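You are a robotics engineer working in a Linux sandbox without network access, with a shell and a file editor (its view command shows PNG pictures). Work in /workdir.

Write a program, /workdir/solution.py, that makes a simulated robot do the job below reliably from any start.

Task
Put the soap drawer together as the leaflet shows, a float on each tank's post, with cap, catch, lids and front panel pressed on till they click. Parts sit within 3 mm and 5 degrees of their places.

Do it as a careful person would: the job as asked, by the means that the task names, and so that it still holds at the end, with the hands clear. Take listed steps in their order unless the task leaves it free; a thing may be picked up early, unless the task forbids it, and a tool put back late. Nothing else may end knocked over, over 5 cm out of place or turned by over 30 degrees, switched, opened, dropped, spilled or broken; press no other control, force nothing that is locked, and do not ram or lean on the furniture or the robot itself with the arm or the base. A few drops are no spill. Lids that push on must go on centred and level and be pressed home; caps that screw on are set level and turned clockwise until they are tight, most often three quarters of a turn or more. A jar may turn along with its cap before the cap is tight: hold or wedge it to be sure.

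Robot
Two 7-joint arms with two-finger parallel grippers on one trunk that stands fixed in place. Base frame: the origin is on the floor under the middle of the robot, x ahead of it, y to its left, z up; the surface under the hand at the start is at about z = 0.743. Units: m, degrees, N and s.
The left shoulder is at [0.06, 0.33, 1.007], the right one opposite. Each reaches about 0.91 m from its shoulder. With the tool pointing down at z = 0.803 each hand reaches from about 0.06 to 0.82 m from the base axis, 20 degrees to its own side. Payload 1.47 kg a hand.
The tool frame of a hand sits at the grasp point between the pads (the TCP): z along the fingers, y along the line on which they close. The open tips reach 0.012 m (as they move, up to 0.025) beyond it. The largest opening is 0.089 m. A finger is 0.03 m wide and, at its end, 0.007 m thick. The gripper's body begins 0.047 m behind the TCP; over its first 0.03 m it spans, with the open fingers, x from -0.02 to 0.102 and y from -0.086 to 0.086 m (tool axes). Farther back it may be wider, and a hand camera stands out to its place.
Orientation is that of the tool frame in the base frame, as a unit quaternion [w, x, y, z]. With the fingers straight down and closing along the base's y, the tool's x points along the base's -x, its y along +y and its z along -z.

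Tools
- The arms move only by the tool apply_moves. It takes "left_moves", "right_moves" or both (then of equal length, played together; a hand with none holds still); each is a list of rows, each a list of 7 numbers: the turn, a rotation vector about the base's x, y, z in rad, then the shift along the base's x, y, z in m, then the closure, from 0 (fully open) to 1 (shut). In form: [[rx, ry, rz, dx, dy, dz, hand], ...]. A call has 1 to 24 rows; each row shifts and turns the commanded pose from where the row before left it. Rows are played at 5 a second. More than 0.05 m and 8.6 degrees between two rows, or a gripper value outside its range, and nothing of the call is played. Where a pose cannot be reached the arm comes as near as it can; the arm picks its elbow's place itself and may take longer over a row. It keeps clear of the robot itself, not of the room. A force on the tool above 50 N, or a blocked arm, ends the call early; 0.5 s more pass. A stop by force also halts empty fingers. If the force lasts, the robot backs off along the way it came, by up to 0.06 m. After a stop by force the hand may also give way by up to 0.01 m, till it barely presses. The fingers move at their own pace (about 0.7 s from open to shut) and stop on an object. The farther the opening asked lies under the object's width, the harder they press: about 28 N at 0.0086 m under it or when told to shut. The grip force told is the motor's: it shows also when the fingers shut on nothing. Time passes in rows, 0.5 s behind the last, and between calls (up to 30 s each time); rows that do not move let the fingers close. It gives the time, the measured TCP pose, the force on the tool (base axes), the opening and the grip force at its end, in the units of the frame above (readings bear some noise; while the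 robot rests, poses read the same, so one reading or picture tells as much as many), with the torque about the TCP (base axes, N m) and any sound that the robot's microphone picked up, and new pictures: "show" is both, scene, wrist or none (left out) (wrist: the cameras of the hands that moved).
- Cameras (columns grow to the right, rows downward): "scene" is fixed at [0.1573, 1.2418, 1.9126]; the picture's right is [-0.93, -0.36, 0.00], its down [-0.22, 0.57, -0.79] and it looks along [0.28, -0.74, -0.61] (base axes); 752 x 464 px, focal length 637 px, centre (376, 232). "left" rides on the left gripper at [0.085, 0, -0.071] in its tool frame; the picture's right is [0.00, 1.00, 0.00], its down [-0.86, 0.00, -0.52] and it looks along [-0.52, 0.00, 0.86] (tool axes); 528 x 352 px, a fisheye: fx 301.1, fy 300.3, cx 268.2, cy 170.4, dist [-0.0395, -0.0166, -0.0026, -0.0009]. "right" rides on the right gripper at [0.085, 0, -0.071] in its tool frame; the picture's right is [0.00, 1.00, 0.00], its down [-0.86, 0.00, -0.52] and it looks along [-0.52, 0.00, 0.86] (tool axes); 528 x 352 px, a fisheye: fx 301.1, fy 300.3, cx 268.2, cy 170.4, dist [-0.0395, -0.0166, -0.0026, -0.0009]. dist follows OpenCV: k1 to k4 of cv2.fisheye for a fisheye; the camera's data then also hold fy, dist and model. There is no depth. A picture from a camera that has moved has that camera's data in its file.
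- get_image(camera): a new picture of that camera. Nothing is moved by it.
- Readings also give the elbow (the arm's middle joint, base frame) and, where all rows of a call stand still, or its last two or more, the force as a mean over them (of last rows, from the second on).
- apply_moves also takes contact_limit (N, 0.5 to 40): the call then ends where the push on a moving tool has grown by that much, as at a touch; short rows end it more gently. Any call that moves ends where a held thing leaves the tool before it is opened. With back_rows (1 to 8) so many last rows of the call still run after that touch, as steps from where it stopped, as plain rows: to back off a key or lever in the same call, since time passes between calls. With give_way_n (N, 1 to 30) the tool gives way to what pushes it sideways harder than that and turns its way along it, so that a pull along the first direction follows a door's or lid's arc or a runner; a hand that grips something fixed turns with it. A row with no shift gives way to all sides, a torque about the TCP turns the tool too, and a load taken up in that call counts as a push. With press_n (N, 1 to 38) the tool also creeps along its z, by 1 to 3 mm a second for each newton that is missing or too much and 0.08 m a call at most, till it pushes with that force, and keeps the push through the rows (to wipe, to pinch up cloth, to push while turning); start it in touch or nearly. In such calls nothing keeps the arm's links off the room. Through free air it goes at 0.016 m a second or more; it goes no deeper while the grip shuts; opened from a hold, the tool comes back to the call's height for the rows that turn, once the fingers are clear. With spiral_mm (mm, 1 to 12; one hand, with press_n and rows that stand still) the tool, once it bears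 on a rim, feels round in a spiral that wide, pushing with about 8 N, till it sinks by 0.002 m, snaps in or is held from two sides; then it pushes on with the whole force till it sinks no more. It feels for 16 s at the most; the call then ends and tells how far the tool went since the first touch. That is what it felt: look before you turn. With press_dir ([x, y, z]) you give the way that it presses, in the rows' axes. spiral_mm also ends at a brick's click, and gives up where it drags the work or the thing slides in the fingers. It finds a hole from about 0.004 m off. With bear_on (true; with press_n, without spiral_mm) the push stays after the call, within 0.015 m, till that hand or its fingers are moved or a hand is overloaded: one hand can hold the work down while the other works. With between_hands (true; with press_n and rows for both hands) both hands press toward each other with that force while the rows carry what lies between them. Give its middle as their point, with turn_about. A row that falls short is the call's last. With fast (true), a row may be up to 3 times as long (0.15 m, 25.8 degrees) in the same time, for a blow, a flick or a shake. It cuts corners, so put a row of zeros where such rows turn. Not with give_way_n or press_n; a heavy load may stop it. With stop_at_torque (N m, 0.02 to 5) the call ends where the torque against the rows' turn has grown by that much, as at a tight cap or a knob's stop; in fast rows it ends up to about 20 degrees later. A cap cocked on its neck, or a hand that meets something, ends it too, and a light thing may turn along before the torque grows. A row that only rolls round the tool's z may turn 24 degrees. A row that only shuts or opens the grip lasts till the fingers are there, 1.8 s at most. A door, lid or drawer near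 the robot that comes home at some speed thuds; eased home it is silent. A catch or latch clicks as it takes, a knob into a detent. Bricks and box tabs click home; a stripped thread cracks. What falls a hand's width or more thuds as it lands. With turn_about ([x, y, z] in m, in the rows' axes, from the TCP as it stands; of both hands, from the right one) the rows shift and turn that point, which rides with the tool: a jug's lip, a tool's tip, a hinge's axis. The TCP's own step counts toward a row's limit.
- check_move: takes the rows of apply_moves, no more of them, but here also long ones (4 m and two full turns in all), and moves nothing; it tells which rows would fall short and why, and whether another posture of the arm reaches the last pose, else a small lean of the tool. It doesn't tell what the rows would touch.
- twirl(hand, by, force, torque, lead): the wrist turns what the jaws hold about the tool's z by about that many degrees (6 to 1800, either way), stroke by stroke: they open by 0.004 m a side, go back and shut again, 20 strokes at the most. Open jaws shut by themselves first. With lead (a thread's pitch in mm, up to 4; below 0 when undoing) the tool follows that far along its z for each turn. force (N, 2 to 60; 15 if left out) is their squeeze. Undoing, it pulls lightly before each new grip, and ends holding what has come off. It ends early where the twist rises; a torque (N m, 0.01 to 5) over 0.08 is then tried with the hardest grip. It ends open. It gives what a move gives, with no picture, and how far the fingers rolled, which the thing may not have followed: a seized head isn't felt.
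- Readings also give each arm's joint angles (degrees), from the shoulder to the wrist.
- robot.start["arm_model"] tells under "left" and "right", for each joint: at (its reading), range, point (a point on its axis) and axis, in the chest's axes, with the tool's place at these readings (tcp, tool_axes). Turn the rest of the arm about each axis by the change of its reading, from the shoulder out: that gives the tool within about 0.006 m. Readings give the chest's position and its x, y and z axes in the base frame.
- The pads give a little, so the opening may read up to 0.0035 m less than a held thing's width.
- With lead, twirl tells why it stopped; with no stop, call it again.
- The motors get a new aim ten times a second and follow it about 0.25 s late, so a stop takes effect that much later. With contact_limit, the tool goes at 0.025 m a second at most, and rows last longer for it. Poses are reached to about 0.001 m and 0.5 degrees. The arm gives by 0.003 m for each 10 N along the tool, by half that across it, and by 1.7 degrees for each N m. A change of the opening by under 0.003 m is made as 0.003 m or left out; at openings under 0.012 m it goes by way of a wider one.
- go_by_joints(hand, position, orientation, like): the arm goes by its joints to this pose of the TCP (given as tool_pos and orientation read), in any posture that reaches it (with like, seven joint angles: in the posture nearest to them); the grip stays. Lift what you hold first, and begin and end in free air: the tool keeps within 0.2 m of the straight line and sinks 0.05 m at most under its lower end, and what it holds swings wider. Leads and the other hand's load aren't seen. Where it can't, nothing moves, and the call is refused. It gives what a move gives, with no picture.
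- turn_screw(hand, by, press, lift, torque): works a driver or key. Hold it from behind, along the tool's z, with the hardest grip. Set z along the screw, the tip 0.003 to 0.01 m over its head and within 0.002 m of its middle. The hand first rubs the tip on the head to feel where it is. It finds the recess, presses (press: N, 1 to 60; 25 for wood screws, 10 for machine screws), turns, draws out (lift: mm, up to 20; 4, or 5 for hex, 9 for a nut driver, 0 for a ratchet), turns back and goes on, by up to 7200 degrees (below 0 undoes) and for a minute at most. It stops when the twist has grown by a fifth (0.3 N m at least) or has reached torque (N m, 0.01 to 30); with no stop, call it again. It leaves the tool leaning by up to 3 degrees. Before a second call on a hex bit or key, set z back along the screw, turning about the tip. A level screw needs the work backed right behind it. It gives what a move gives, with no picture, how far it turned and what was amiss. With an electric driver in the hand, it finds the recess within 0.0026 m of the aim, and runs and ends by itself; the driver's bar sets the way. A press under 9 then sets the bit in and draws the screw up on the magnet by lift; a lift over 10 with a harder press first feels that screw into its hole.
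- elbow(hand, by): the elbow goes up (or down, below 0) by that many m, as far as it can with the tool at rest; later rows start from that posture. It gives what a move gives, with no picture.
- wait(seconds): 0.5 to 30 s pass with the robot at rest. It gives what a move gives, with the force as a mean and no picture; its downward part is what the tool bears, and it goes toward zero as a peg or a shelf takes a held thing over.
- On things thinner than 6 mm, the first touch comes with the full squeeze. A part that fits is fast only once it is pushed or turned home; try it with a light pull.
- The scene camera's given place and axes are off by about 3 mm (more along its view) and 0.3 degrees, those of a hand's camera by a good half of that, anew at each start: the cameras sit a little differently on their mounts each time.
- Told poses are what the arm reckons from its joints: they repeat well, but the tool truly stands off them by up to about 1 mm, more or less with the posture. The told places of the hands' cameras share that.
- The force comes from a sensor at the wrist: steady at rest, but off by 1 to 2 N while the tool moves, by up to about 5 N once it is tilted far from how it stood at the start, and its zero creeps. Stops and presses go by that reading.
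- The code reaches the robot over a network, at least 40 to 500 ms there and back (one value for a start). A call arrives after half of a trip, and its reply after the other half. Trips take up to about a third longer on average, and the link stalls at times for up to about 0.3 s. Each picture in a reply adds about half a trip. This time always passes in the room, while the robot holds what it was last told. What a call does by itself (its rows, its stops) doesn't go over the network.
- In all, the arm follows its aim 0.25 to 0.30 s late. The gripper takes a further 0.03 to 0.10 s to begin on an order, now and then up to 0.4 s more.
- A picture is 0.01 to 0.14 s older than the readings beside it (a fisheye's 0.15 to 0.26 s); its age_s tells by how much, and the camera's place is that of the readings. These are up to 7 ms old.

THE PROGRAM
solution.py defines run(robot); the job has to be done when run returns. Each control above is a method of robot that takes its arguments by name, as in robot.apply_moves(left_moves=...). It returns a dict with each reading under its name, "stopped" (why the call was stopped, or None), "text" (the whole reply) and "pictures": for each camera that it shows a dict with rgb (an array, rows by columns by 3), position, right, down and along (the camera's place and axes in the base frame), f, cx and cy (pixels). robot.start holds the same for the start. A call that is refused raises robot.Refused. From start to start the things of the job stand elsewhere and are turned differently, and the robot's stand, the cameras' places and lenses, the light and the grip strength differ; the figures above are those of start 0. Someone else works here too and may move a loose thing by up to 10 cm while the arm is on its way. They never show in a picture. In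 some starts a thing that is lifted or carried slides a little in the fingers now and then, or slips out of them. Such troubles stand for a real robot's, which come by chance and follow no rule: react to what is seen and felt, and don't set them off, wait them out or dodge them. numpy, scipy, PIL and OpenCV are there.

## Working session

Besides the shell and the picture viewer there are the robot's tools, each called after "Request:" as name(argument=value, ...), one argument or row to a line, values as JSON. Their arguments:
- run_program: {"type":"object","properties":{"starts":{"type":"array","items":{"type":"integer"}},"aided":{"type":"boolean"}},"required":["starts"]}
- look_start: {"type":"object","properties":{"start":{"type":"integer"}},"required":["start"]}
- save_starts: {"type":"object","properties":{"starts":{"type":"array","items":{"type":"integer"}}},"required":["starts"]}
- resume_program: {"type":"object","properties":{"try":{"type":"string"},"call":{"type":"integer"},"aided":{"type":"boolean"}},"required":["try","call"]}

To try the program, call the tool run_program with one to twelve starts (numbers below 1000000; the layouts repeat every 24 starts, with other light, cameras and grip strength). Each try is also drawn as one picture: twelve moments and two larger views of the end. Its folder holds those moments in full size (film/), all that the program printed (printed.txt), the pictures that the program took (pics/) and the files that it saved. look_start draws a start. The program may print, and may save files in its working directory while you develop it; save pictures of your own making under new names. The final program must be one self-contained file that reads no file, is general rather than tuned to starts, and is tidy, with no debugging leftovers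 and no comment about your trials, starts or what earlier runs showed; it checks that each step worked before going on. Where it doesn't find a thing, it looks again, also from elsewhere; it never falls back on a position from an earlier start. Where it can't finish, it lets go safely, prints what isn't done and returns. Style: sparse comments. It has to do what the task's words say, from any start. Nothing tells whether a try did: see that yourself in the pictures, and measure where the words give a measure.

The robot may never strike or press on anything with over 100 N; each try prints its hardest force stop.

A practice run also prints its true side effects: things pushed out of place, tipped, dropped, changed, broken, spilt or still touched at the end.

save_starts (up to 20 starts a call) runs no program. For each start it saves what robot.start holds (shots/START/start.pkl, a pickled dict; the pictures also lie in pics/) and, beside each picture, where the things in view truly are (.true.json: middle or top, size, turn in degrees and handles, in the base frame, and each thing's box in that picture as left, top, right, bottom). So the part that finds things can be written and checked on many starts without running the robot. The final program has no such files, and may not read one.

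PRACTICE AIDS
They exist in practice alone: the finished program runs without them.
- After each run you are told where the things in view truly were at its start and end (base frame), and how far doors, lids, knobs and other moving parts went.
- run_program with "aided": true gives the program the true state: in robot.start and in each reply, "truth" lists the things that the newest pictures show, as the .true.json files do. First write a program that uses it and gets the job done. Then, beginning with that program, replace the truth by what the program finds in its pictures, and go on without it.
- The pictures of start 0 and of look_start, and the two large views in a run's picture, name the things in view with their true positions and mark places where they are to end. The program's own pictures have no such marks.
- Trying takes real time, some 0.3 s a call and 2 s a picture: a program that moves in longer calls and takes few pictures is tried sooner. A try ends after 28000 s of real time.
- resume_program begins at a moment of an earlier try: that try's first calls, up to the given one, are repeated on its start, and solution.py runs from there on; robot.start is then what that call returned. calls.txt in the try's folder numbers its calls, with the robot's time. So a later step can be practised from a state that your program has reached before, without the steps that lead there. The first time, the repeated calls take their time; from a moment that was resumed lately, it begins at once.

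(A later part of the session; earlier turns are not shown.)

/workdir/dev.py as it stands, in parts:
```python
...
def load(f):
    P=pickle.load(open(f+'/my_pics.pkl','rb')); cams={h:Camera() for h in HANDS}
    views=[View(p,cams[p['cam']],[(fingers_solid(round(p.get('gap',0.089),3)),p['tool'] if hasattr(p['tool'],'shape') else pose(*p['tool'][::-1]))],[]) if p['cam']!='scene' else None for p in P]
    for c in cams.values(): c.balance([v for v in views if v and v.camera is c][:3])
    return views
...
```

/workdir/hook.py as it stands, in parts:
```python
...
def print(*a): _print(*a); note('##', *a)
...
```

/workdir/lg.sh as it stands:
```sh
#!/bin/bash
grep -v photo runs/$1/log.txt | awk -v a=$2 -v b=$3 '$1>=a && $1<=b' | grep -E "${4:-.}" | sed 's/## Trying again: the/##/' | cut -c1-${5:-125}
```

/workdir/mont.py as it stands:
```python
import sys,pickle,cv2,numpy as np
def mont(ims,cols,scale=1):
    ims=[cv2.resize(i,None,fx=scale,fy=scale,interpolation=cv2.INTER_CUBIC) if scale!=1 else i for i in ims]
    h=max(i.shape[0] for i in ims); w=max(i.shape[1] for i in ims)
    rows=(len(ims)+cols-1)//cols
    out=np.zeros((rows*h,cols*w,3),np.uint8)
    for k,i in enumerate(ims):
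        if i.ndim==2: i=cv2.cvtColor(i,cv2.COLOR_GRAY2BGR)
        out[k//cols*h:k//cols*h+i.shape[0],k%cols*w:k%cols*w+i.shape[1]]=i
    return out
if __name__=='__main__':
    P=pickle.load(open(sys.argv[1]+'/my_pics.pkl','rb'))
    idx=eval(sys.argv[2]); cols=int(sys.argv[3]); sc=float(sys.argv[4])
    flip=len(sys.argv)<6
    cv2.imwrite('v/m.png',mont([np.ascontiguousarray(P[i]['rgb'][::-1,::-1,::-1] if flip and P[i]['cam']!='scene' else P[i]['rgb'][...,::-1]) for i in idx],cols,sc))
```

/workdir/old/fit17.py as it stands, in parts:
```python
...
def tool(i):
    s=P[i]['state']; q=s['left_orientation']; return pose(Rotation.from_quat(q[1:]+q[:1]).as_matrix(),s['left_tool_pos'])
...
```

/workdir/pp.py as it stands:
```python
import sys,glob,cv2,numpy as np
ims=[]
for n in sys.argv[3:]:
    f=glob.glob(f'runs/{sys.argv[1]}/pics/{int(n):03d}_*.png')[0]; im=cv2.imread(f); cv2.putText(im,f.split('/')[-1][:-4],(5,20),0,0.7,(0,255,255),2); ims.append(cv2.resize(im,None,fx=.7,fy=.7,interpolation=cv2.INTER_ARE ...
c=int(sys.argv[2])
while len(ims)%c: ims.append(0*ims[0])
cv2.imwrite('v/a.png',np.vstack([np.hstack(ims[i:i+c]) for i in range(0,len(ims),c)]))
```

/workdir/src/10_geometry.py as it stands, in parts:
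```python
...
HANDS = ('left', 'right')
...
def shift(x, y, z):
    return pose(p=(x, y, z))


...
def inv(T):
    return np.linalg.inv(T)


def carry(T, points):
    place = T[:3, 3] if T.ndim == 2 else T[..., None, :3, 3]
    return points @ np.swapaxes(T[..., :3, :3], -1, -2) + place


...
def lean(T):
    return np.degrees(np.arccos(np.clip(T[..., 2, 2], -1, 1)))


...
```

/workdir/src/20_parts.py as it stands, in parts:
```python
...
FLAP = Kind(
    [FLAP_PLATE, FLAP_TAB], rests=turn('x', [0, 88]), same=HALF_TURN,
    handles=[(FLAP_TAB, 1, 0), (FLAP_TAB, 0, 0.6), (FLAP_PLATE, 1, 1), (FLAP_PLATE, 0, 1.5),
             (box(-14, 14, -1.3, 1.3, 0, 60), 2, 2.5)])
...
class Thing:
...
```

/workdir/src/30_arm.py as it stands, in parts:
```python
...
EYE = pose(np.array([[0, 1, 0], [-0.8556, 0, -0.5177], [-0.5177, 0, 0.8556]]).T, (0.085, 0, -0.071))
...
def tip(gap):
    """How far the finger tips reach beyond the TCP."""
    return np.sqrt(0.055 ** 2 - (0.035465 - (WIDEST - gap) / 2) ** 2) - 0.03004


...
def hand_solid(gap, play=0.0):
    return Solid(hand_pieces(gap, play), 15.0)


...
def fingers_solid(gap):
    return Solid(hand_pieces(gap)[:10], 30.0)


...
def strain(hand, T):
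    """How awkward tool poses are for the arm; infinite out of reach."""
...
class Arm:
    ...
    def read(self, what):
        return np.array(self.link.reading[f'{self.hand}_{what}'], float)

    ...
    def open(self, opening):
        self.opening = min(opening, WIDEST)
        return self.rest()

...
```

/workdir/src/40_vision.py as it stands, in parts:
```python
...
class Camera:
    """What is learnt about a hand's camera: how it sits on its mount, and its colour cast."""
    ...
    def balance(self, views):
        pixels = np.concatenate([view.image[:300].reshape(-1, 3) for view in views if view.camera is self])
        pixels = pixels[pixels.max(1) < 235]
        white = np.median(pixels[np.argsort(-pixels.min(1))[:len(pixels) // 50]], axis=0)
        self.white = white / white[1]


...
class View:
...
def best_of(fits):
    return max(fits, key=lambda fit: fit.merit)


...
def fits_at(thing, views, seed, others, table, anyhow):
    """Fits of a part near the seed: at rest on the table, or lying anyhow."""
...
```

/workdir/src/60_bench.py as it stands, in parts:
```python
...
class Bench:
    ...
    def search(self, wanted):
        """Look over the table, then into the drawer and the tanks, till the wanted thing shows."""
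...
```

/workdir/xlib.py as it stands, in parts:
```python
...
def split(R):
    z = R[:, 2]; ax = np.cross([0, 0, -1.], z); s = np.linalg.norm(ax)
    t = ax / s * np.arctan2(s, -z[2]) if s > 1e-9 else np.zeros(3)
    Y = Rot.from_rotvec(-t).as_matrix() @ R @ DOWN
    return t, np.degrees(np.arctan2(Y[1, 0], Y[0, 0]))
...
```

```bash
cd /workdir && cat slips.py; python3 slips.py '0[01]*' 2>&1 | grep -v '^01[23]' | cut -c1-170 | tail -50; cat runs/01[456]_*/printed.txt | sort | uniq -c | sort -rn
```

```text
from dev import *
import re
for d in sorted(glob.glob(f'runs/{sys.argv[1]}_start*')):
    try: log=open(d+'/log.txt').read(); P,_=pickle.load(open(d+'/rec.pkl','rb'))
    except Exception: continue
    for c,name in re.findall(r'(\d+) ## Trying again: the (.*) slipped',log):
        c=int(c); before=[p for p in P if p['call']<=c][-1]; c0=before['poses'][name][:3,3]; D=before['poses']['drawer']
        cand=[u for p in P if c<p['call']<c+16 for u in p['truth'] or [] if u['name']==TRUE[name]]
        if not cand: print(d[5:],name,'unseen'); continue
        u=min(cand,key=lambda u:np.linalg.norm(c0-u['centre']))
        print(d[5:],c,name,'moved',round(np.linalg.norm((c0-u['centre'])[:2])*1000),'in drawer frame',(carry(inv(D),np.array(u['centre']))*1000).round(),'tilt',u['tilt'])
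009_start0 132 blue tank moved 2 in drawer frame [-154.  133.   25.] tilt 0
009_start0 156 blue tank moved 7 in drawer frame [-156.  134.   25.] tilt 0
009_start0 180 blue tank moved 2 in drawer frame [-153.  138.   25.] tilt 0
010_start11 206 float of the pink tank moved 117 in drawer frame [253. -86.  14.] tilt 180
010_start11 344 pink lid moved 121 in drawer frame [-161.   -7.    8.] tilt 0
010_start9 85 powder flap moved 91 in drawer frame [-235.  423.   -1.] tilt 88
011_start1 194 float of the blue tank moved 5 in drawer frame [-307.   73.    5.] tilt 0
011_start1 311 front panel moved 50 in drawer frame [-210.  138.    8.] tilt 90
011_start15 34 siphon cap moved 134 in drawer frame [135.  89.  14.] tilt 80
011_start19 205 blue lid moved 4 in drawer frame [272. 128.   8.] tilt 0
011_start8 60 release catch moved 298 in drawer frame [-107.   59.    8.] tilt 180
011_start9 118 blue tank moved 74 in drawer frame [  14. -177.   27.] tilt 2
015_start1007 95 powder flap moved 72 in drawer frame [-281. -230.    2.] tilt 88
015_start55 265 front panel moved 96 in drawer frame [274. -98.   8.] tilt 90
015_start59 123 blue tank moved 4 in drawer frame [-186.  -80.   25.] tilt 0
015_start59 166 pink tank moved 38 in drawer frame [209. -62.  25.] tilt 79
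015_start59 230 float of the blue tank moved 154 in drawer frame [-287.  -40.   14.] tilt 0
015_start95 337 front panel moved 18 in drawer frame [-271.    5.   32.] tilt 0
016_start62 100 powder flap moved 386 in drawer frame [  3. -17.  25.] tilt 110
016_start65 float of the blue tank unseen
016_start65 251 float of the pink tank moved 202 in drawer frame [178.  37.  10.] tilt 90
016_start65 274 float of the pink tank moved 44 in drawer frame [134.   9.   4.] tilt 180
016_start68 320 front panel moved 366 in drawer frame [291. 118.  36.] tilt 0
016_start70 87 powder flap moved 435 in drawer frame [2. 6. 7.] tilt 88
      4 Trying again: the powder flap slipped out of the fingers.
      4 Trying again: the front panel slipped out of the fingers.
      3 Trying again: the pink tank is not where it was.
      3 Trying again: the float of the pink tank slipped out of the fingers.
      3 Trying again: the fingers missed the pink lid.
      2 Trying again: the release catch slipped out of the fingers.
      2 Trying again: the float of the blue tank slipped out of the fingers.
      2 Trying again: the fingers missed the release catch.
      2 Trying again: the fingers missed the pink tank.
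      2 Trying again: the fingers missed the blue tank.
      2 Trying again: the fingers missed the blue lid.
      1 Trying again: the right hand did not get through.
      1 Trying again: the pink tank slipped out of the fingers.
      1 Trying again: the pink lid slipped out of the fingers.
      1 Trying again: the front panel is not in its place.
      1 Trying again: the front panel has shifted.
      1 Trying again: the front panel has not clicked.
      1 Trying again: the front panel did not go in.
      1 Trying again: the fingers missed the siphon cap.
      1 Trying again: the fingers missed the float of the pink tank.
      1 Trying again: the fingers missed the float of the blue tank.
      1 Trying again: the blue tank slipped out of the fingers.
      1 Trying again: the blue tank is not where it was.
      1 Trying again: the blue tank has shifted.
      1 Not sure: the front panel sits in its place, but no click was heard.
      1 Not done: the powder flap is not fitted.
      1 Not done: the pink tank is not fitted.
      1 Not done: the pink lid is not fitted.
      1 Not done: the front panel is not fitted.
      1 Not done: the float of the pink tank is not fitted.
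      1 Not done: the float of the blue tank is not fitted.
      1 Not done: the blue tank is not fitted.
      1 Not done: the blue lid is not fitted.
```

```bash
cd /workdir && ./lg.sh 016_start62 80 200 'PLAN|##|>|gap|load|sink|drag|tips|TRUTH|met' 150; echo; ./lg.sh 016_start70 70 190 'PLAN|##|>|gap|load|sink|drag|tips|TRUTH|met' 150
```

```text
 80 sink [4.9 6.0 1.9] [-1.7 -1.5 1.8]
 83    >  snap
 88 TRUTH rel [0.7 -0.4 -0.3] drawer [0.8 1.5 -0.4] yaw -3 tilt 0
 88 PLAN powder flap 2.50 right seat  tilts 19 15 w 28.00
 98 gap 28.40 28.00 [0.0 -0.3 0.3]
100    > the held thing left the tool; the commanded pose is now the  
100 ## powder flap slipped out of the fingers.
122 PLAN powder flap 12.20 right table air tilts 24 False w 60.00
130 gap 60.00 60.00 [-0.4 -0.9 2.1]
133 load 1 0.75 20 0.93 34 94 [0.3 0.4] SLID [-0.1 0.6 0.4 0 -0.7 0.1] [-0.8 1.0 1.4 0 -2.1 -0.2]
136 load 2 0.78 39 0.81 44 208 [0.1 0.1]  [0.3 0.3 -0.3 -0.1 0.7 -0.3] [0.4 0.3 -0.4 0.2 0.8 -0.2]
142 gap 3.20 2.60 [-0.1 -2.1 3.3]
146 PLAN powder flap 3.58 left seat air tilts 56 7 w 2.60
148 load 1 0.82 30 0.97 37 94 [2.0 1.2]  [0.1 0.4 0 -0.4 -0.2 -0.1] [8.1 0.5 -1.3 0.1 -14.7 0.3]
151 load 2 0.74 37 0.94 61 180 [0.7 1.1] SLID [0.1 -0.2 -0.1 1.0 -0.2 1.2] [-1.4 -0.3 -2.2 1.3 2.1 1.7]
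157 gap 6.00 6.00 [-2.0 1.1 -0.1]
163 load 1 0.73 15 0.77 26 66 [1.5 1.7] SLID [0.1 0.3 0 -0.1 0.1 0] [1.0 0.2 -2.8 0.1 1.3 0.3]
167 load 2 0.92 51 0.96 71 152 [0.4 0.3] SLID [-1.9 -0.3 1.5 0.2 -3.0 0.3] [-3.2 0 3.3 -0.9 -3.3 -0.5]
170 TRUTH rel [1.2 -1.8 0] drawer [-0.3 0.3 -0.8] yaw -1 tilt 2
175 sink [0.1 0.5 37.3] [0.1 0.1 0.6]
179 sink [0.2 -0.7 -0.8] [-0.1 0.3 0.4]
183 TRUTH rel [-0.6 -0.3 0.3] drawer [0.4 0.4 -0.9] yaw -1 tilt 1
183 PLAN blue tank 0.26 left seat  tilts 0 0 w 49.00
192 gap 48.80 49.00 [0.2 -0.2 0.5]
196 load 1 0.97 93 0.95 67 87 [0.6 0.2]  [-0.3 0 0.2 0.1 0.2 0.2] [1.5 0 0.5 -0.1 0.3 0.3]
196 TRUTH rel [-0.8 -0.2 0] drawer [1.1 1.2 -0.9] yaw 0 tilt 0

 71    >  snap
 76 TRUTH rel [0 -0.2 -0.6] drawer [-0.8 0.5 -0.2] yaw -180 tilt 0
 76 PLAN powder flap 0.00 right seat  tilts 1 0 w 6.00
 85 gap 6.00 6.00 [0.4 0.2 0.3]
 87    > the held thing left the tool; the commanded pose is now the  
 87 ## powder flap slipped out of the fingers.
 88    > the held thing left the tool; the commanded pose is now the  
112 drag [-4.0 6.9 0]
118 tips 0.10 [0.1 -0.1 -0.2]
129 drag [-13.9 -8.0 0]
135 tips 0.02 [0.0 0.6 0.5]
146 PLAN powder flap 12.76 right seat air tilts 10 15 w 73.00
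156 gap 72.80 73.00 [-0.3 0.8 2.2]
159 load 1 0.83 25 0.87 25 89 [0.2 0.3]  [0.1 -0.1 0.5 -0.1 -1.4 0] [0 -0.2 0.7 -0.7 -1.6 -0.5]
162 load 2 0.84 29 0.83 32 162 [0.2 0.2]  [-0.7 -0.2 0.8 -0.1 -0.8 -0.2] [-1.0 -0.3 1.2 0.1 -0.9 0]
168 gap 27.90 28.00 [-0.9 0.7 0.3]
174 load 1 0.88 32 0.97 39 81 [0.4 0.5]  [0 0.2 -0.7 -0.1 -0.1 0.1] [1.1 0.3 -2.1 -0.4 -0.4 0]
178 load 2 0.98 77 0.97 76 153 [0.2 0.2]  [0.7 0.1 -0.9 -0.1 -0.1 -0.2] [1.0 0.1 -1.2 -0.1 -0.2 -0.2]
180 TRUTH rel [0.9 0.6 0.6] drawer [-1.3 -0.9 -0.5] yaw 179 tilt 1
185 sink [0.5 -0.6 0.2] [0.1 -0.2 2.8]
189 TRUTH rel [1.0 -0.2 0.3] drawer [-1.2 0.3 -0.4] yaw -180 tilt 1
189 PLAN blue tank 0.26 left seat  tilts 0 0 w 49.00
```

```bash
cd /workdir && ls runs/014_start1007/pics/*.png | xargs -n1 basename | sed 's/.png//; s/_left/L/; s/_right/R/' | tr '\n' ' '; cat runs/014_start1007/printed.txt | head -5; tail -3 runs/014_start1007/calls.txt; ls runs/016_start68/pics/*.png | xargs -n1 basename | sed 's/.png//; s/_left/L/; s/_right/R/' | tr '\n' ' ' | cut -c1-200; grep photo runs/016_start68/log.txt | head -12 | cut -c1-20 | tr '\n' ' '; cat src/10_geometry.py hook_drop.py
```

```text
000L 000R 000_scene 002L 005R 007L 013R 016R 019R 022R 029L 032L 034L 040L 053L 068L 071L 075L 078L 091L 105L 109R 119R 123L 136L 140R 154R 155R 158L 220R 224L 236L 239R 252R 253R 256L 263L 266R 268L 273R 276L 280R 284L 286L 296L 300R 305L 307L 316L 321R 325L 327L 337L 341R 346L 348L 357L 362R 365L 367L 377L 381R 385L 387L 397L 402R 406L 409L 418L 422R 425L 428L 437L 441R 445L 448L 457L 461R 464L 466L Trying again: the right hand did not get through.
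Trying again: the powder flap slipped out of the fingers.
Not done: the powder flap is not fitted.
Not done: the blue tank is not fitted.
Not done: the pink tank is not fitted.
421 944.7 s apply_moves
422 946.4 s apply_moves
423 949.6 s apply_moves
000L 000R 000_scene 002L 005R 007L 012R 015R 018R 021R 026L 029L 032L 038R 049R 052L 069L 071L 074R 077L 094L 096L 108L 125L 129R 141R 142R 144L 152R 156L 168L 175L 177L 189L 198L 202R 206L 217L 227L 
  2 photo 0 left j [   4 photo 1 right j    6 photo 2 left j [  10 photo 3 right j   12 photo 4 right j   14 photo 5 right j   16 photo 6 right j   19 photo 7 left j [  21 photo 8 left j [  23 photo 9 left j [  27 photo 10 right j  36 photo 11 right j """Put the soap drawer together: cap, catch, flap, tanks, floats, lids, front panel."""
import contextlib
import copy
import functools
import itertools

import cv2
import numpy as np
from scipy.ndimage import maximum_filter1d
from scipy.spatial.transform import Rotation

MM = 0.001
UP = np.array([0.0, 0.0, 1.0])
HANDS = ('left', 'right')


# ---------------------------------------------------------------- poses (4 x 4)

def unit(v):
    v = np.asarray(v, float)
    return v / np.maximum(np.linalg.norm(v, axis=-1, keepdims=True), 1e-12)


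def dot(a, b):
    return (a * b).sum(-1)


def ramp(value, low, high):
    return np.clip((value - low) / (high - low), 0, 1)


def grid(*axes):
    return np.stack(np.meshgrid(*axes, indexing='ij'), -1).reshape(-1, len(axes))


def wrap(degrees):
    return (degrees + 180) % 360 - 180


def pose(R=np.eye(3), p=(0, 0, 0)):
    T = np.zeros(np.broadcast_shapes(R.shape[:-2], np.shape(p)[:-1]) + (4, 4))
    T[..., :3, :3], T[..., :3, 3], T[..., 3, 3] = R, p, 1
    return T


def shift(x, y, z):
    return pose(p=(x, y, z))


def spin(rotvec):
    return pose(Rotation.from_rotvec(rotvec).as_matrix())


def turn(axis, degrees):
    return spin(np.multiply.outer(np.radians(degrees), np.eye(3)['xyz'.index(axis)]))


def about(point, T):
    return pose(p=point) @ T @ pose(p=-np.asarray(point))


def inv(T):
    return np.linalg.inv(T)


def carry(T, points):
    place = T[:3, 3] if T.ndim == 2 else T[..., None, :3, 3]
    return points @ np.swapaxes(T[..., :3, :3], -1, -2) + place


def moved(T, step):
    T = T.copy()
    T[..., :3, 3] += step
    return T


def nudge(x, pivot=(0, 0, 0)):
    """A turn by x[3:] about the pivot and a shift by x[:3]."""
    return moved(about(pivot, spin(x[..., 3:])), x[..., :3])


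def rotvec(R):
    return Rotation.from_matrix(R[:3, :3]).as_rotvec()


def apart(A, B):
    """Distance and angle in degrees between two poses."""
    cos = ((A[..., :3, :3] * B[..., :3, :3]).sum((-1, -2)) - 1) / 2
    return np.linalg.norm(A[..., :3, 3] - B[..., :3, 3], axis=-1), np.degrees(np.arccos(np.clip(cos, -1, 1)))


def heading(T):
    return np.degrees(np.arctan2(T[1, 0], T[0, 0]))


def lean(T):
    return np.degrees(np.arccos(np.clip(T[..., 2, 2], -1, 1)))


def swing(a, b):
    """The shortest rotation vector that takes direction a to b."""
    axis = np.cross(a, b)
    return unit(axis) * np.arctan2(np.linalg.norm(axis), a @ b)


# ---------------------------------------------------------------- solids

def box(x0, x1, y0, y1, z0, z1):
    return (min(x0, x1), min(y0, y1), z0), (max(x0, x1), max(y0, y1), z1), False


def rod(x, y, radius, z0, z1):
    return (x - radius, y - radius, z0), (x + radius, y + radius, z1), True


def pair(x0, x1, *rest):
    return [box(x0, x1, *rest), box(-x0, -x1, *rest)]


class Solid:
    """A union of boxes and upright rods, given in mm, with sample points on its edges and on flat marks."""

    def __init__(self, pieces, step=3.0, marks=()):
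        every = list(pieces) + list(marks)
        self.count = len(pieces)
        self.lo = np.array([p[0] for p in every]) * MM
        self.hi = np.array([p[1] for p in every]) * MM
        self.round = np.array([p[2] for p in every])
        self.mid, self.half = (self.lo + self.hi) / 2, (self.hi - self.lo) / 2
        self.centre = (self.lo.min(0) + self.hi.max(0)) / 2
        self.radius = np.linalg.norm(self.hi.max(0) - self.centre)
        self.step = step * MM
        points, ways, owner = map(np.concatenate, zip(*(self._edges(k) for k in range(len(every)))))
        across = np.where(np.abs(ways[:, 2:]) > 0.5, [1.0, 0, 0], np.cross(ways, UP))
        third = np.cross(ways, across)
        filled = sum(self.distance(points + 0.15 * MM * (a * across + b * third)) < 0
                     for a in (-1, 1) for b in (-1, 1))
        keep = (filled == 1) | (owner >= self.count)
        keep = np.flatnonzero(keep)[np.unique(points[keep].round(6), axis=0, return_index=True)[1]]
        self.points, self.ways = points[keep], ways[keep]

    def _along(self, k, axis):
        n = int(round(2 * self.half[k, axis] / self.step))
        return ((np.arange(n) + 0.5) / max(n, 1) * 2 - 1)[:, None] * np.eye(3)[axis] * self.half[k]

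    def _edges(self, k):
        points, ways = [], []
        if self.round[k]:
            a = np.linspace(0, 2 * np.pi, max(12, int(2 * np.pi * self.half[k, 0] / self.step)), endpoint=False)
            for z in (-1, 1):
                points.append(self.mid[k] + np.c_[np.cos(a), np.sin(a), 0 * a + z] * self.half[k])
                ways.append(np.c_[-np.sin(a), np.cos(a), 0 * a])
        else:
            for axis in range(3):
                for signs in itertools.product((-1, 1), repeat=2):
                    line = self.mid[k] + np.insert(signs, axis, 0) * self.half[k] + self._along(k, axis)
                    points.append(line)
                    ways.append(0 * line + np.eye(3)[axis])
        points = np.concatenate(points)
        return points, np.concatenate(ways), np.full(len(points), k)

    def distance(self, points):
        """Signed distance from points to the solid."""
        least = np.full(points.shape[:-1], np.inf)
        for k in range(self.count):
            d = np.abs(points - self.mid[k])
            x, y, z = (d[..., i] - self.half[k, i] for i in range(3))
            if self.round[k]:
                x, y = np.hypot(d[..., 0], d[..., 1]) - self.half[k, 0], -1.0
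            outside = np.sqrt(np.maximum(x, 0) ** 2 + np.maximum(y, 0) ** 2 + np.maximum(z, 0) ** 2)
            least = np.minimum(least, outside + np.minimum(np.maximum(np.maximum(x, y), z), 0))
        return least

    def depth(self, eye, rays, grow=0.0):
        """How far each unit ray from the eye goes till it meets the solid."""
        eye, rays = np.moveaxis(eye, -1, 0).astype(np.float32), np.moveaxis(rays, -1, 0).astype(np.float32, 'C')
        slope = 1 / np.where(rays == 0, np.float32(1e-9), rays)
        nearest = np.full(rays.shape[1:], np.inf, np.float32)
        for k in range(self.count):
            half = (self.half[k] + grow).tolist()
            o = [eye[i] - float(self.mid[k, i]) for i in range(3)]
            spans = [(-o[i] * slope[i], half[i] * np.abs(slope[i])) for i in range(2 * self.round[k], 3)]
            if self.round[k]:
                flat = rays[0] ** 2 + rays[1] ** 2 + 1e-12
                chord = flat * half[0] ** 2 - (rays[0] * o[1] - rays[1] * o[0]) ** 2
                spans.append((-(rays[0] * o[0] + rays[1] * o[1]) / flat, np.sign(chord) * np.sqrt(np.abs(chord)) / flat))
            enter = functools.reduce(np.maximum, [middle - width for middle, width in spans])
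            leave = functools.reduce(np.minimum, [middle + width for middle, width in spans])
            nearest = np.where((enter < leave) & (leave > 0), np.minimum(nearest, enter), nearest)
        return nearest

    def outline(self, eye):
        """The edge points seen from the eye, and the directions of their edges."""
        found = [(self.points, self.ways)]
        for k in np.flatnonzero(self.round[:self.count]):
            o, r = (eye - self.mid[k])[:2], self.half[k, 0]
            if np.linalg.norm(o) > 1.05 * r:
                for a in np.arctan2(o[1], o[0]) + np.array([-1, 1]) * np.arccos(r / np.linalg.norm(o)):
                    line = self.mid[k] + r * np.array([np.cos(a), np.sin(a), 0]) + self._along(k, 2)
                    found.append((line, 0 * line + UP))
        points, ways = map(np.concatenate, zip(*found))
        seen = self.depth(eye, unit(points - eye), -0.1 * MM) > np.linalg.norm(points - eye, axis=1)
        return points[seen], ways[seen]

print = lambda *a: note('##', *a)
_line_up, _persist, DROPPED = Job.line_up, Job.persist, set()
def line_up(self, thing, place, doubt):
    rng = self.__dict__.setdefault('rng', np.random.default_rng(int(self.link.robot.start['pictures']['left']['rgb'].sum())))
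    if thing.name not in DROPPED and thing.kind in DROP_KINDS:
        DROPPED.add(thing.name); arm = self.arms[self.holder]
        hover = moved(thing.base.pose @ place @ self.grip.tools, (self.table + HEADROOM + 0.004 - thing.seat[2, 3]) * UP)
        way = unit((hover - arm.pose)[:3, 3] * [1, 1, 0])
        begin = about(hover[:3, 3], turn('z', rng.uniform(-12, 12))) @ hover
        self.travel(arm.hand, moved(begin, -way * (0.07 + rng.uniform(0, 0.2))))
        self.link.call('apply_moves', **{arm.hand + '_moves': [[0, 0, 0, *map(float, way * 0.036), c] for c in (1, 1, 1, 0)]})
        self.load = self.holder = thing.pose = None
        arm.open(WIDEST)
        raise Retry(f'DROP {thing.name}')
    return _line_up(self, thing, place, doubt)
def persist(self, step, finished, tries):
    try: done = _persist(self, step, finished, min(tries, 10))
    except Exception: note('CRASH', traceback.format_exc()[-500:]); done = False
    if not done: note('## FAILED')
    if not done and self.load: _persist(self, self.put_aside, lambda: not self.load, 2)
    return True
Job.line_up, Job.persist = line_up, persist
DROP_KINDS = (CAP, CATCH, FLAP, TANK, FLOAT, LID, PANEL)
```

```bash
cd /workdir && awk 'NR>=85 && NR<=215 {printf "%s:%.1f%s ", $1, $2-p, ($4=="apply_moves"?"":"J"); } {p=$2}' runs/014_start1007/calls.txt; python3 pp.py 014_start1007 4 109 119 123 136 140 154 155 158 220 224 236 239
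cat > solution.py <<'E'
def run(robot):
    for r in (robot.start, robot.apply_moves(left_moves=[[0]*7], show='both')):
        print(r['right_tool_pos'], r['right_orientation'], r['right_force'], r['right_finger_gap'], r['right_joint angles'], r['stopped'])
        for u in r.get('truth') or []:
            if u['name'] in ('powder flap', 'soap drawer'): print(u['name'], u['centre'], u['yaw'], u['tilt'])
E
```

```text
85:0.9 86:1.5 87:1.0 88:0.9 89:2.7 90:0.9 91:1.2 92:1.1 93:3.8 94:0.9 95:3.9 96:1.3 97:0.9 98:1.7 99:0.9 100:0.8 101:2.8 102:0.8 103:1.1 104:1.0 105:1.7 106:3.2 107:1.6J 108:5.4 109:0.9 110:5.0 111:1.1 112:0.9 113:1.9 114:1.0 115:0.9 116:3.0 117:0.8 118:1.1 119:1.1 120:1.6 121:4.4 122:5.6 123:1.7 124:0.9 125:0.9 126:4.7 127:4.6 128:0.9 129:5.2 130:1.3 131:0.9 132:0.9 133:0.8 134:5.0 135:0.8 136:0.9 137:0.9 138:1.3 139:0.8 140:0.9 141:0.9 142:1.2 143:0.9 144:0.8 145:0.9 146:1.2 147:1.1 148:0.9 149:0.9 150:1.3 151:0.9 152:0.9 153:0.8 154:1.3 155:0.9 156:0.9 157:0.8 158:1.3 159:0.9 160:0.8 161:0.9 162:1.3 163:0.8 164:0.9 165:0.9 166:1.3 167:0.9 168:0.8 169:0.9 170:1.3 171:1.2 172:1.1 173:0.8 174:1.3 175:1.3 176:1.4 177:1.1 178:1.2J 179:0.8 180:1.9 181:1.6J 182:0.9 183:1.2 184:1.0J 185:7.0 186:0.8 187:4.6 188:1.2 189:0.9 190:1.8 191:1.0 192:0.9 193:3.0 194:0.8 195:1.1 196:1.1 197:1.6 198:4.8 199:6.2 200:0.9 201:5.7 202:1.9 203:0.9 204:1.8 205:1.0 206:0.9 207:2.7 208:0.9 209:1.3 210:1.0 211:1.7 212:4.5 213:2.7 214:0.9 215:0.8 
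```

View /workdir/v/a.png

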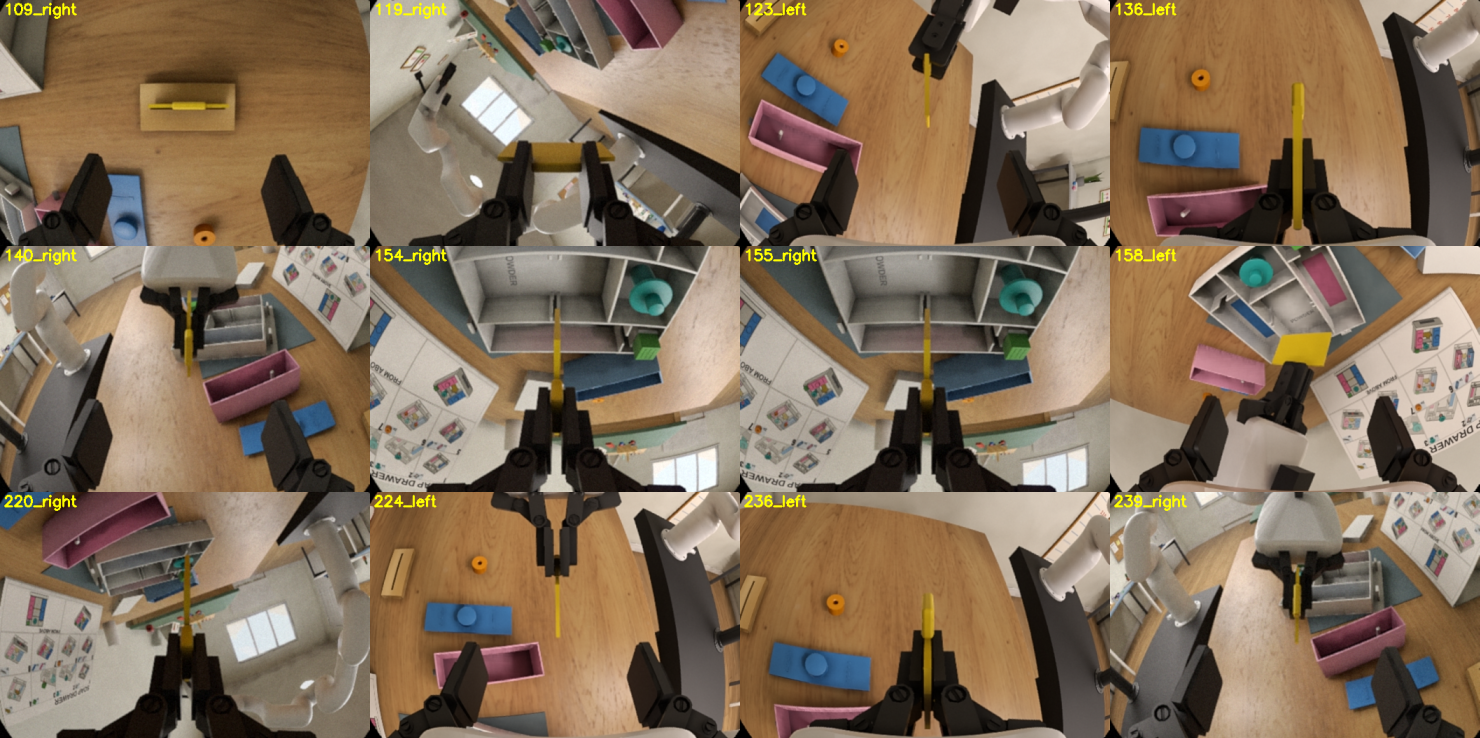

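```bash
cd /workdir && cat > solution.py <<'E'
def run(robot):
    print(robot.start['text'][:900])
    for k in range(2):
        r = robot.apply_moves(right_moves=[[0,0,0,0,0,-0.003*k,1]]*3, show='wrist', contact_limit=4)
        print(r['right_tool_pos'], r['right_orientation'], r['right_force'], r['right_finger_gap'], r['right_joint angles'], r['stopped'])
        for u in r.get('truth') or []:
            if u['name'] in ('powder flap', 'soap drawer'): print(u['name'], u['centre'], u['yaw'], u['tilt'])
E
```

```text
(no output)
```

Request:
resume_program(
  try="014_start1007",
  call=142,
  aided=true,
)

```text
start 1007: the program ran to its end; ended at 308 s after 2 calls; force stops 0; side effects: sd flap is still touched; picture: runs/017_start1007/film.png
truly, at the start (base frame, m): soap drawer middle [0.579, 0.265, 0.757], turned 76.0 degrees; blue detergent tank middle [0.546, 0.458, 0.759], turned -72.0 degrees; tank float middle [0.571, 0.625, 0.739], turned 88.0 degrees; pink softener tank middle [0.605, 0.068, 0.759], turned -78.0 degrees; tank float middle [0.633, -0.113, 0.739], turned 96.0 degrees; powder flap middle [0.801, -0.083, 0.764], turned -87.0 degrees; blue tank lid middle [0.64, -0.011, 0.741], turned -87.0 degrees; pink tank lid middle [0.519, 0.555, 0.741], turned -88.0 degrees; siphon cap middle [0.762, 0.097, 0.749], turned 13.0 degrees; release catch middle [0.549, 0.671, 0.74], turned -103.0 degrees; drawer front panel middle [0.709, 0.576, 0.741], turned -121.0 degrees
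truly, at the end (base frame, m): soap drawer middle [0.578, 0.266, 0.757], turned 76.0 degrees; blue detergent tank middle [0.546, 0.458, 0.759], turned -72.0 degrees; tank float middle [0.571, 0.625, 0.739], turned 88.0 degrees; pink softener tank middle [0.605, 0.068, 0.759], turned -78.0 degrees; tank float middle [0.633, -0.113, 0.739], turned 96.0 degrees; powder flap middle [0.583, 0.265, 0.798], turned 77.0 degrees; blue tank lid middle [0.64, -0.011, 0.741], turned -87.0 degrees; pink tank lid middle [0.519, 0.555, 0.741], turned -88.0 degrees; siphon cap middle [0.503, 0.285, 0.764], turned 86.0 degrees; release catch middle [0.502, 0.357, 0.78], turned 77.0 degrees; drawer front panel middle [0.709, 0.576, 0.741], turned -121.0 degrees; leaflet middle [0.89, 0.327, 0.863], turned -85.0 degrees; slotted rest middle [0.799, -0.083, 0.738], turned -87.0 degrees; pillar candle middle [0.885, 0.852, 0.79], turned -71.0 degrees
t: 305.1
left_tool_pos: [0.5994, 0.63, 1.001]
left_orientation: [-0.002, 0.995, 0.0, 0.1]
left_force: [-0.3, -0.6, 0.0]
left_wrist_torque: [0.12, -0.04, 0.02]
left_finger_gap: 0.0886
left_finger_force: 0.0
left_joint angles: [-37.3, 20.2, 7.6, 88.3, 3.4, 61.7, -31.6]
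left_elbow: [0.184, 0.4148, 1.264]
right_tool_pos: [0.5833, 0.2586, 0.8368]
right_orientation: [0.124, -0.611, 0.775, 0.106]
right_force: [0.1, 0.3, 1.2]
right_wrist_torque: [0.04, 0.03, 0.03]
right_finger_gap: 0.0059
right_finger_force: 27.1
right_joint angles: [47.6, 75.2, -9.1, 24.5, 20.6, 65.5, 143.9]
right_elbow: [0.266, -0.1168, 1.032]
right joints allow a turn about the tool's z of: [30.0, -320.0]
chest position: [-0.0001, -0.0001, 1.0071]
chest axes: [[1.0, 0.0, 0.0], [0.0, 1.0, 0.0], [0.0, 0.0, 1.0]]
stopped in row 3 (right hand): the force on the tool changed by as much as was asked; the commanded pose now lies on 
[0.5829, 0.2586, 0.837] [0.124, -0.611, 0.775, 0.102] [0.2, 2.6, 0.8] 0.0059 [47.8, 75.3, -9.3, 24.3, 20.3, 65.7, 144.2] None
soap drawer [0.578, 0.266, 0.757] 76.0 0
powder flap [0.583, 0.265, 0.798] 77.0 15
[0.5833, 0.2584, 0.8369] [0.125, -0.611, 0.775, 0.103] [0.1, 0.9, 0.9] 0.0059 [47.8, 74.8, -9.3, 25.2, 20.4, 65.2, 143.9] stopped in row 3 (right hand): the force on the tool changed by as much as was asked; the commanded pose now lies on the row's line, as far along as the tool got
soap drawer [0.578, 0.266, 0.757] 76.0 0
powder flap [0.583, 0.265, 0.798] 77.0 15
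```

```bash
cd /workdir && cat > t1007.py <<'E'
from dev import *
import json
cams={h:Camera() for h in HANDS}
def pic(n):
    f=glob.glob(f'runs/014_start1007/pics/{n:03d}_*.png')[0]; p=json.load(open(f[:-3]+'json')); p['rgb']=cv2.imread(f)[...,::-1].copy(); p['cam']=f[:-4].split('_')[-1]
    v=View(p,cams[p['cam']],[],[]); v.tool=v.told@inv(EYE); return v
for c,ns in (('left',(2,7)),('right',(5,13))): cams[c].balance([pic(n) for n in ns])
E
python3 - <<'E'
from t1007 import *
for n in (109,119,123,136,140,154,155,158,220,224,236,239,252,253,256):
    v=pic(n); print(n,v.picture['cam'],v.tool[:3,3].round(3),round(180-lean(v.tool),1),v.tool[:3,2].round(2), strain(v.picture['cam'],v.tool).round(2))
ims=[cv2.resize(pic(n).picture['rgb'][60:300,150:390,::-1],None,fx=2,fy=2,interpolation=cv2.INTER_CUBIC) for n in (155,158,256)]
cv2.imwrite('v/a.png',np.hstack(ims))
E
```

```text
109 right [ 0.764 -0.082  0.869] 24.6 [ 0.42  0.   -0.91] 0.0
119 right [ 0.565 -0.027  0.94 ] 64.1 [-0.16  0.89 -0.44] 0.25
123 left [0.548 0.097 0.955] 62.6 [-0.14 -0.88 -0.46] 0.11
136 left [0.544 0.029 0.916] 51.6 [-0.22 -0.75 -0.62] 0.01
140 right [ 0.555 -0.103  0.945] 78.6 [-0.09  0.98 -0.2 ] 0.57
154 right [0.582 0.255 0.889] 30.5 [ 0.11  0.49 -0.86] 0.36
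155 right [0.582 0.255 0.889] 30.5 [ 0.11  0.49 -0.86] 0.36
158 left [0.513 0.317 0.972] 23.9 [ 0.35 -0.2  -0.91] 0.02
220 right [ 0.555 -0.022  0.941] 54.3 [-0.21  0.78 -0.58] 0.02
224 left [0.563 0.086 0.965] 53.7 [-0.21 -0.78 -0.59] 0.0
236 left [0.546 0.028 0.918] 64.9 [-0.15 -0.89 -0.42] 0.35
239 right [ 0.563 -0.1    0.96 ] 79.3 [-0.09  0.98 -0.19] 0.61
252 right [0.583 0.249 0.888] 30.1 [ 0.12  0.49 -0.87] 0.2
253 right [0.583 0.249 0.888] 30.1 [ 0.12  0.49 -0.87] 0.2
256 left [0.503 0.354 0.929] 47.9 [ 0.37 -0.64 -0.67] 0.04
```

View /workdir/v/a.png

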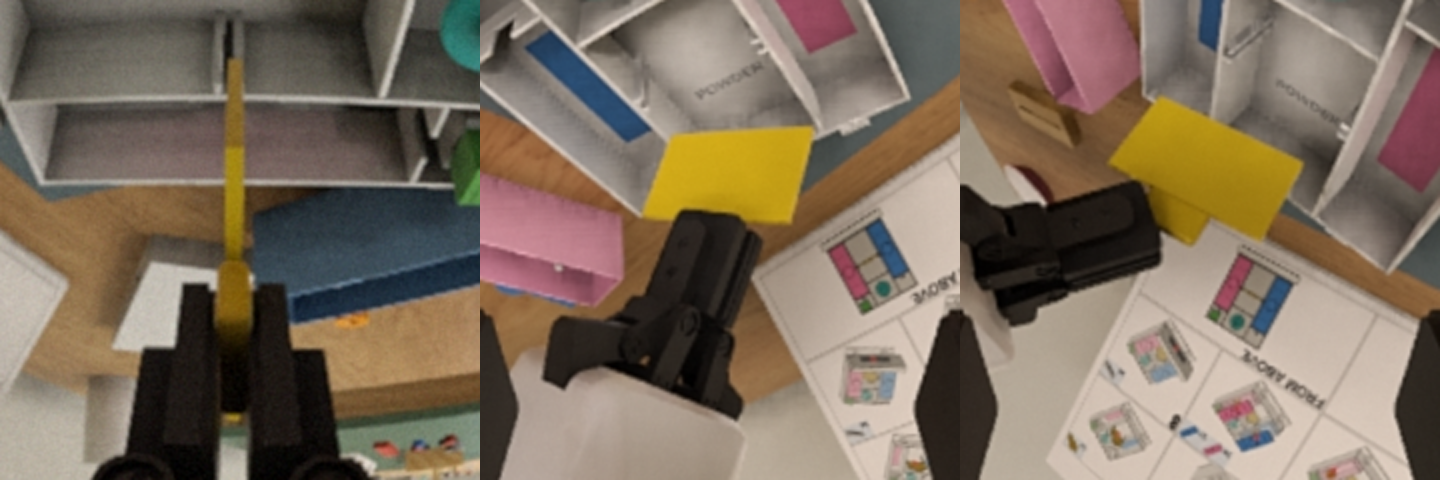

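```bash
cd /workdir && python3 - <<'E'
from t1007 import *
t=Thing('powder flap',FLAP,'yellow')
for a,b,w in ((119,123,.028),(136,140,.003),(155,158,.006),(220,224,.006),(236,239,.003),(253,256,.006)):
    A,B=pic(a),pic(b)
    A.hands=[(fingers_solid(w),A.tool)]; B.hands=[(fingers_solid(.089),B.tool),(hand_solid(w),A.tool)]
    fits=fits_at(t,[A,B],carry(A.tool,np.array([0,0,.04])),[],0.73,True); f=best_of(fits)
    G=inv(f.pose)@A.tool@shift(0,0,tip(w))
    print(a,round(f.match,2),f.seen,'lean',round(lean(f.pose),1),'tip in flap frame',(G[:3,3]*1000).round(1),'z',G[:3,2].round(2),'y',G[:3,1].round(2))
E
```

```text
119 0.6 94 lean 49.7 tip in flap frame [14.5 -0.1 29.2] z [-0.86  0.44  0.27] y [-0.33 -0.05 -0.94]
136 0.58 131 lean 31.2 tip in flap frame [-4.7 -1.  34.4] z [-0.95 -0.01 -0.32] y [-0.01  1.   -0.03]
155 0.92 165 lean 25.5 tip in flap frame [ 7.4  0.8 46.8] z [ 0.09  0.03 -1.  ] y [-0.02  1.    0.03]
220 0.75 215 lean 38.6 tip in flap frame [11.   0.8 43.2] z [ 0.31 -0.01 -0.95] y [-0.01  1.   -0.02]
236 0.73 149 lean 73.3 tip in flap frame [12.   1.3 32.9] z [0.71 0.01 0.7 ] y [ 0.04 -1.   -0.02]
253 0.95 156 lean 12.3 tip in flap frame [ 5.7  2.  59.7] z [-0.66 -0.06 -0.75] y [-0.    1.   -0.07]
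```

```bash
cd /workdir && python3 - <<'E'
from dev import *
import re,json,collections
W=collections.defaultdict(list); H=collections.Counter(); n=0
for d in sorted(glob.glob('runs/01[12356]_start*')):
    try: L=open(d+'/log.txt').read().split('\n'); TR={c:(n,k,t) for c,n,k,t in pickle.load(open(d+'/trace.pkl','rb'))}
    except Exception: continue
    name=None; b=None
    for l in L:
        m=re.search(r'PLAN (.*?) [\d.]+ (left|right)',l)
        if m:
            name,hand=m[1],m[2]
            if ' air ' in l and d[5:8] in('015','016'): H[name]+=1
        m=re.search(r'(\d+) behind ',l)
        if m: b=int(m[1])
        m=re.search(r'^ *(\d+) gap ([\d.]+) ([\d.]+)',l)
        if m and name and b:
            c=int(m[1])
            if c+1 in TR and -4<float(m[2])-float(m[3])<3:
                def F(c,w='force'):
                    x=re.search(hand+'_'+w+r': \[(.*?)\]',TR[c][2]); return np.array(list(map(float,x[1].split(','))))
                W[name.split()[-1] if 'float' not in name else 'float'].append((float(round((F(c+1)-F(b))[2],1)),d[5:],c))
            b=None
for k,v in W.items(): print(k,len(v),np.percentile([x[0] for x in v],[5,50,95]).round(1),sorted(v)[:4])
print(H)
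E
```

```text
cap 71 [-0.6 -0.3  0.1] [(-1.3, '016_start64', 33), (-0.7, '013_start27', 32), (-0.7, '013_start34', 31), (-0.6, '012_start34', 32)]
catch 74 [-0.4 -0.2  0.2] [(-0.6, '012_start37', 121), (-0.6, '013_start49', 115), (-0.5, '012_start28', 81), (-0.5, '013_start44', 106)]
flap 69 [-0.8 -0.3  0.2] [(-2.2, '013_start31', 306), (-0.8, '011_start13', 81), (-0.8, '013_start41', 147), (-0.8, '013_start46', 220)]
tank 145 [-1.1 -0.8 -0.5] [(-1.4, '013_start41', 292), (-1.3, '013_start31', 459), (-1.2, '012_start27', 338), (-1.2, '012_start39', 415)]
float 184 [-0.5 -0.2  0.2] [(-0.9, '015_start59', 285), (-0.8, '012_start27', 470), (-0.7, '013_start28', 451), (-0.6, '013_start49', 754)]
lid 173 [-0.7 -0.4 -0.1] [(-1.3, '015_start59', 306), (-1.0, '012_start27', 1217), (-1.0, '012_start41', 874), (-0.9, '011_start8', 268)]
panel 79 [-1.7 -1.1 -0.8] [(-5.8, '016_start68', 317), (-3.5, '016_start68', 354), (-1.8, '013_start28', 838), (-1.8, '016_start61', 275)]
Counter({'powder flap': 9, 'front panel': 5, 'siphon cap': 5, 'float of the pink tank': 1})
```

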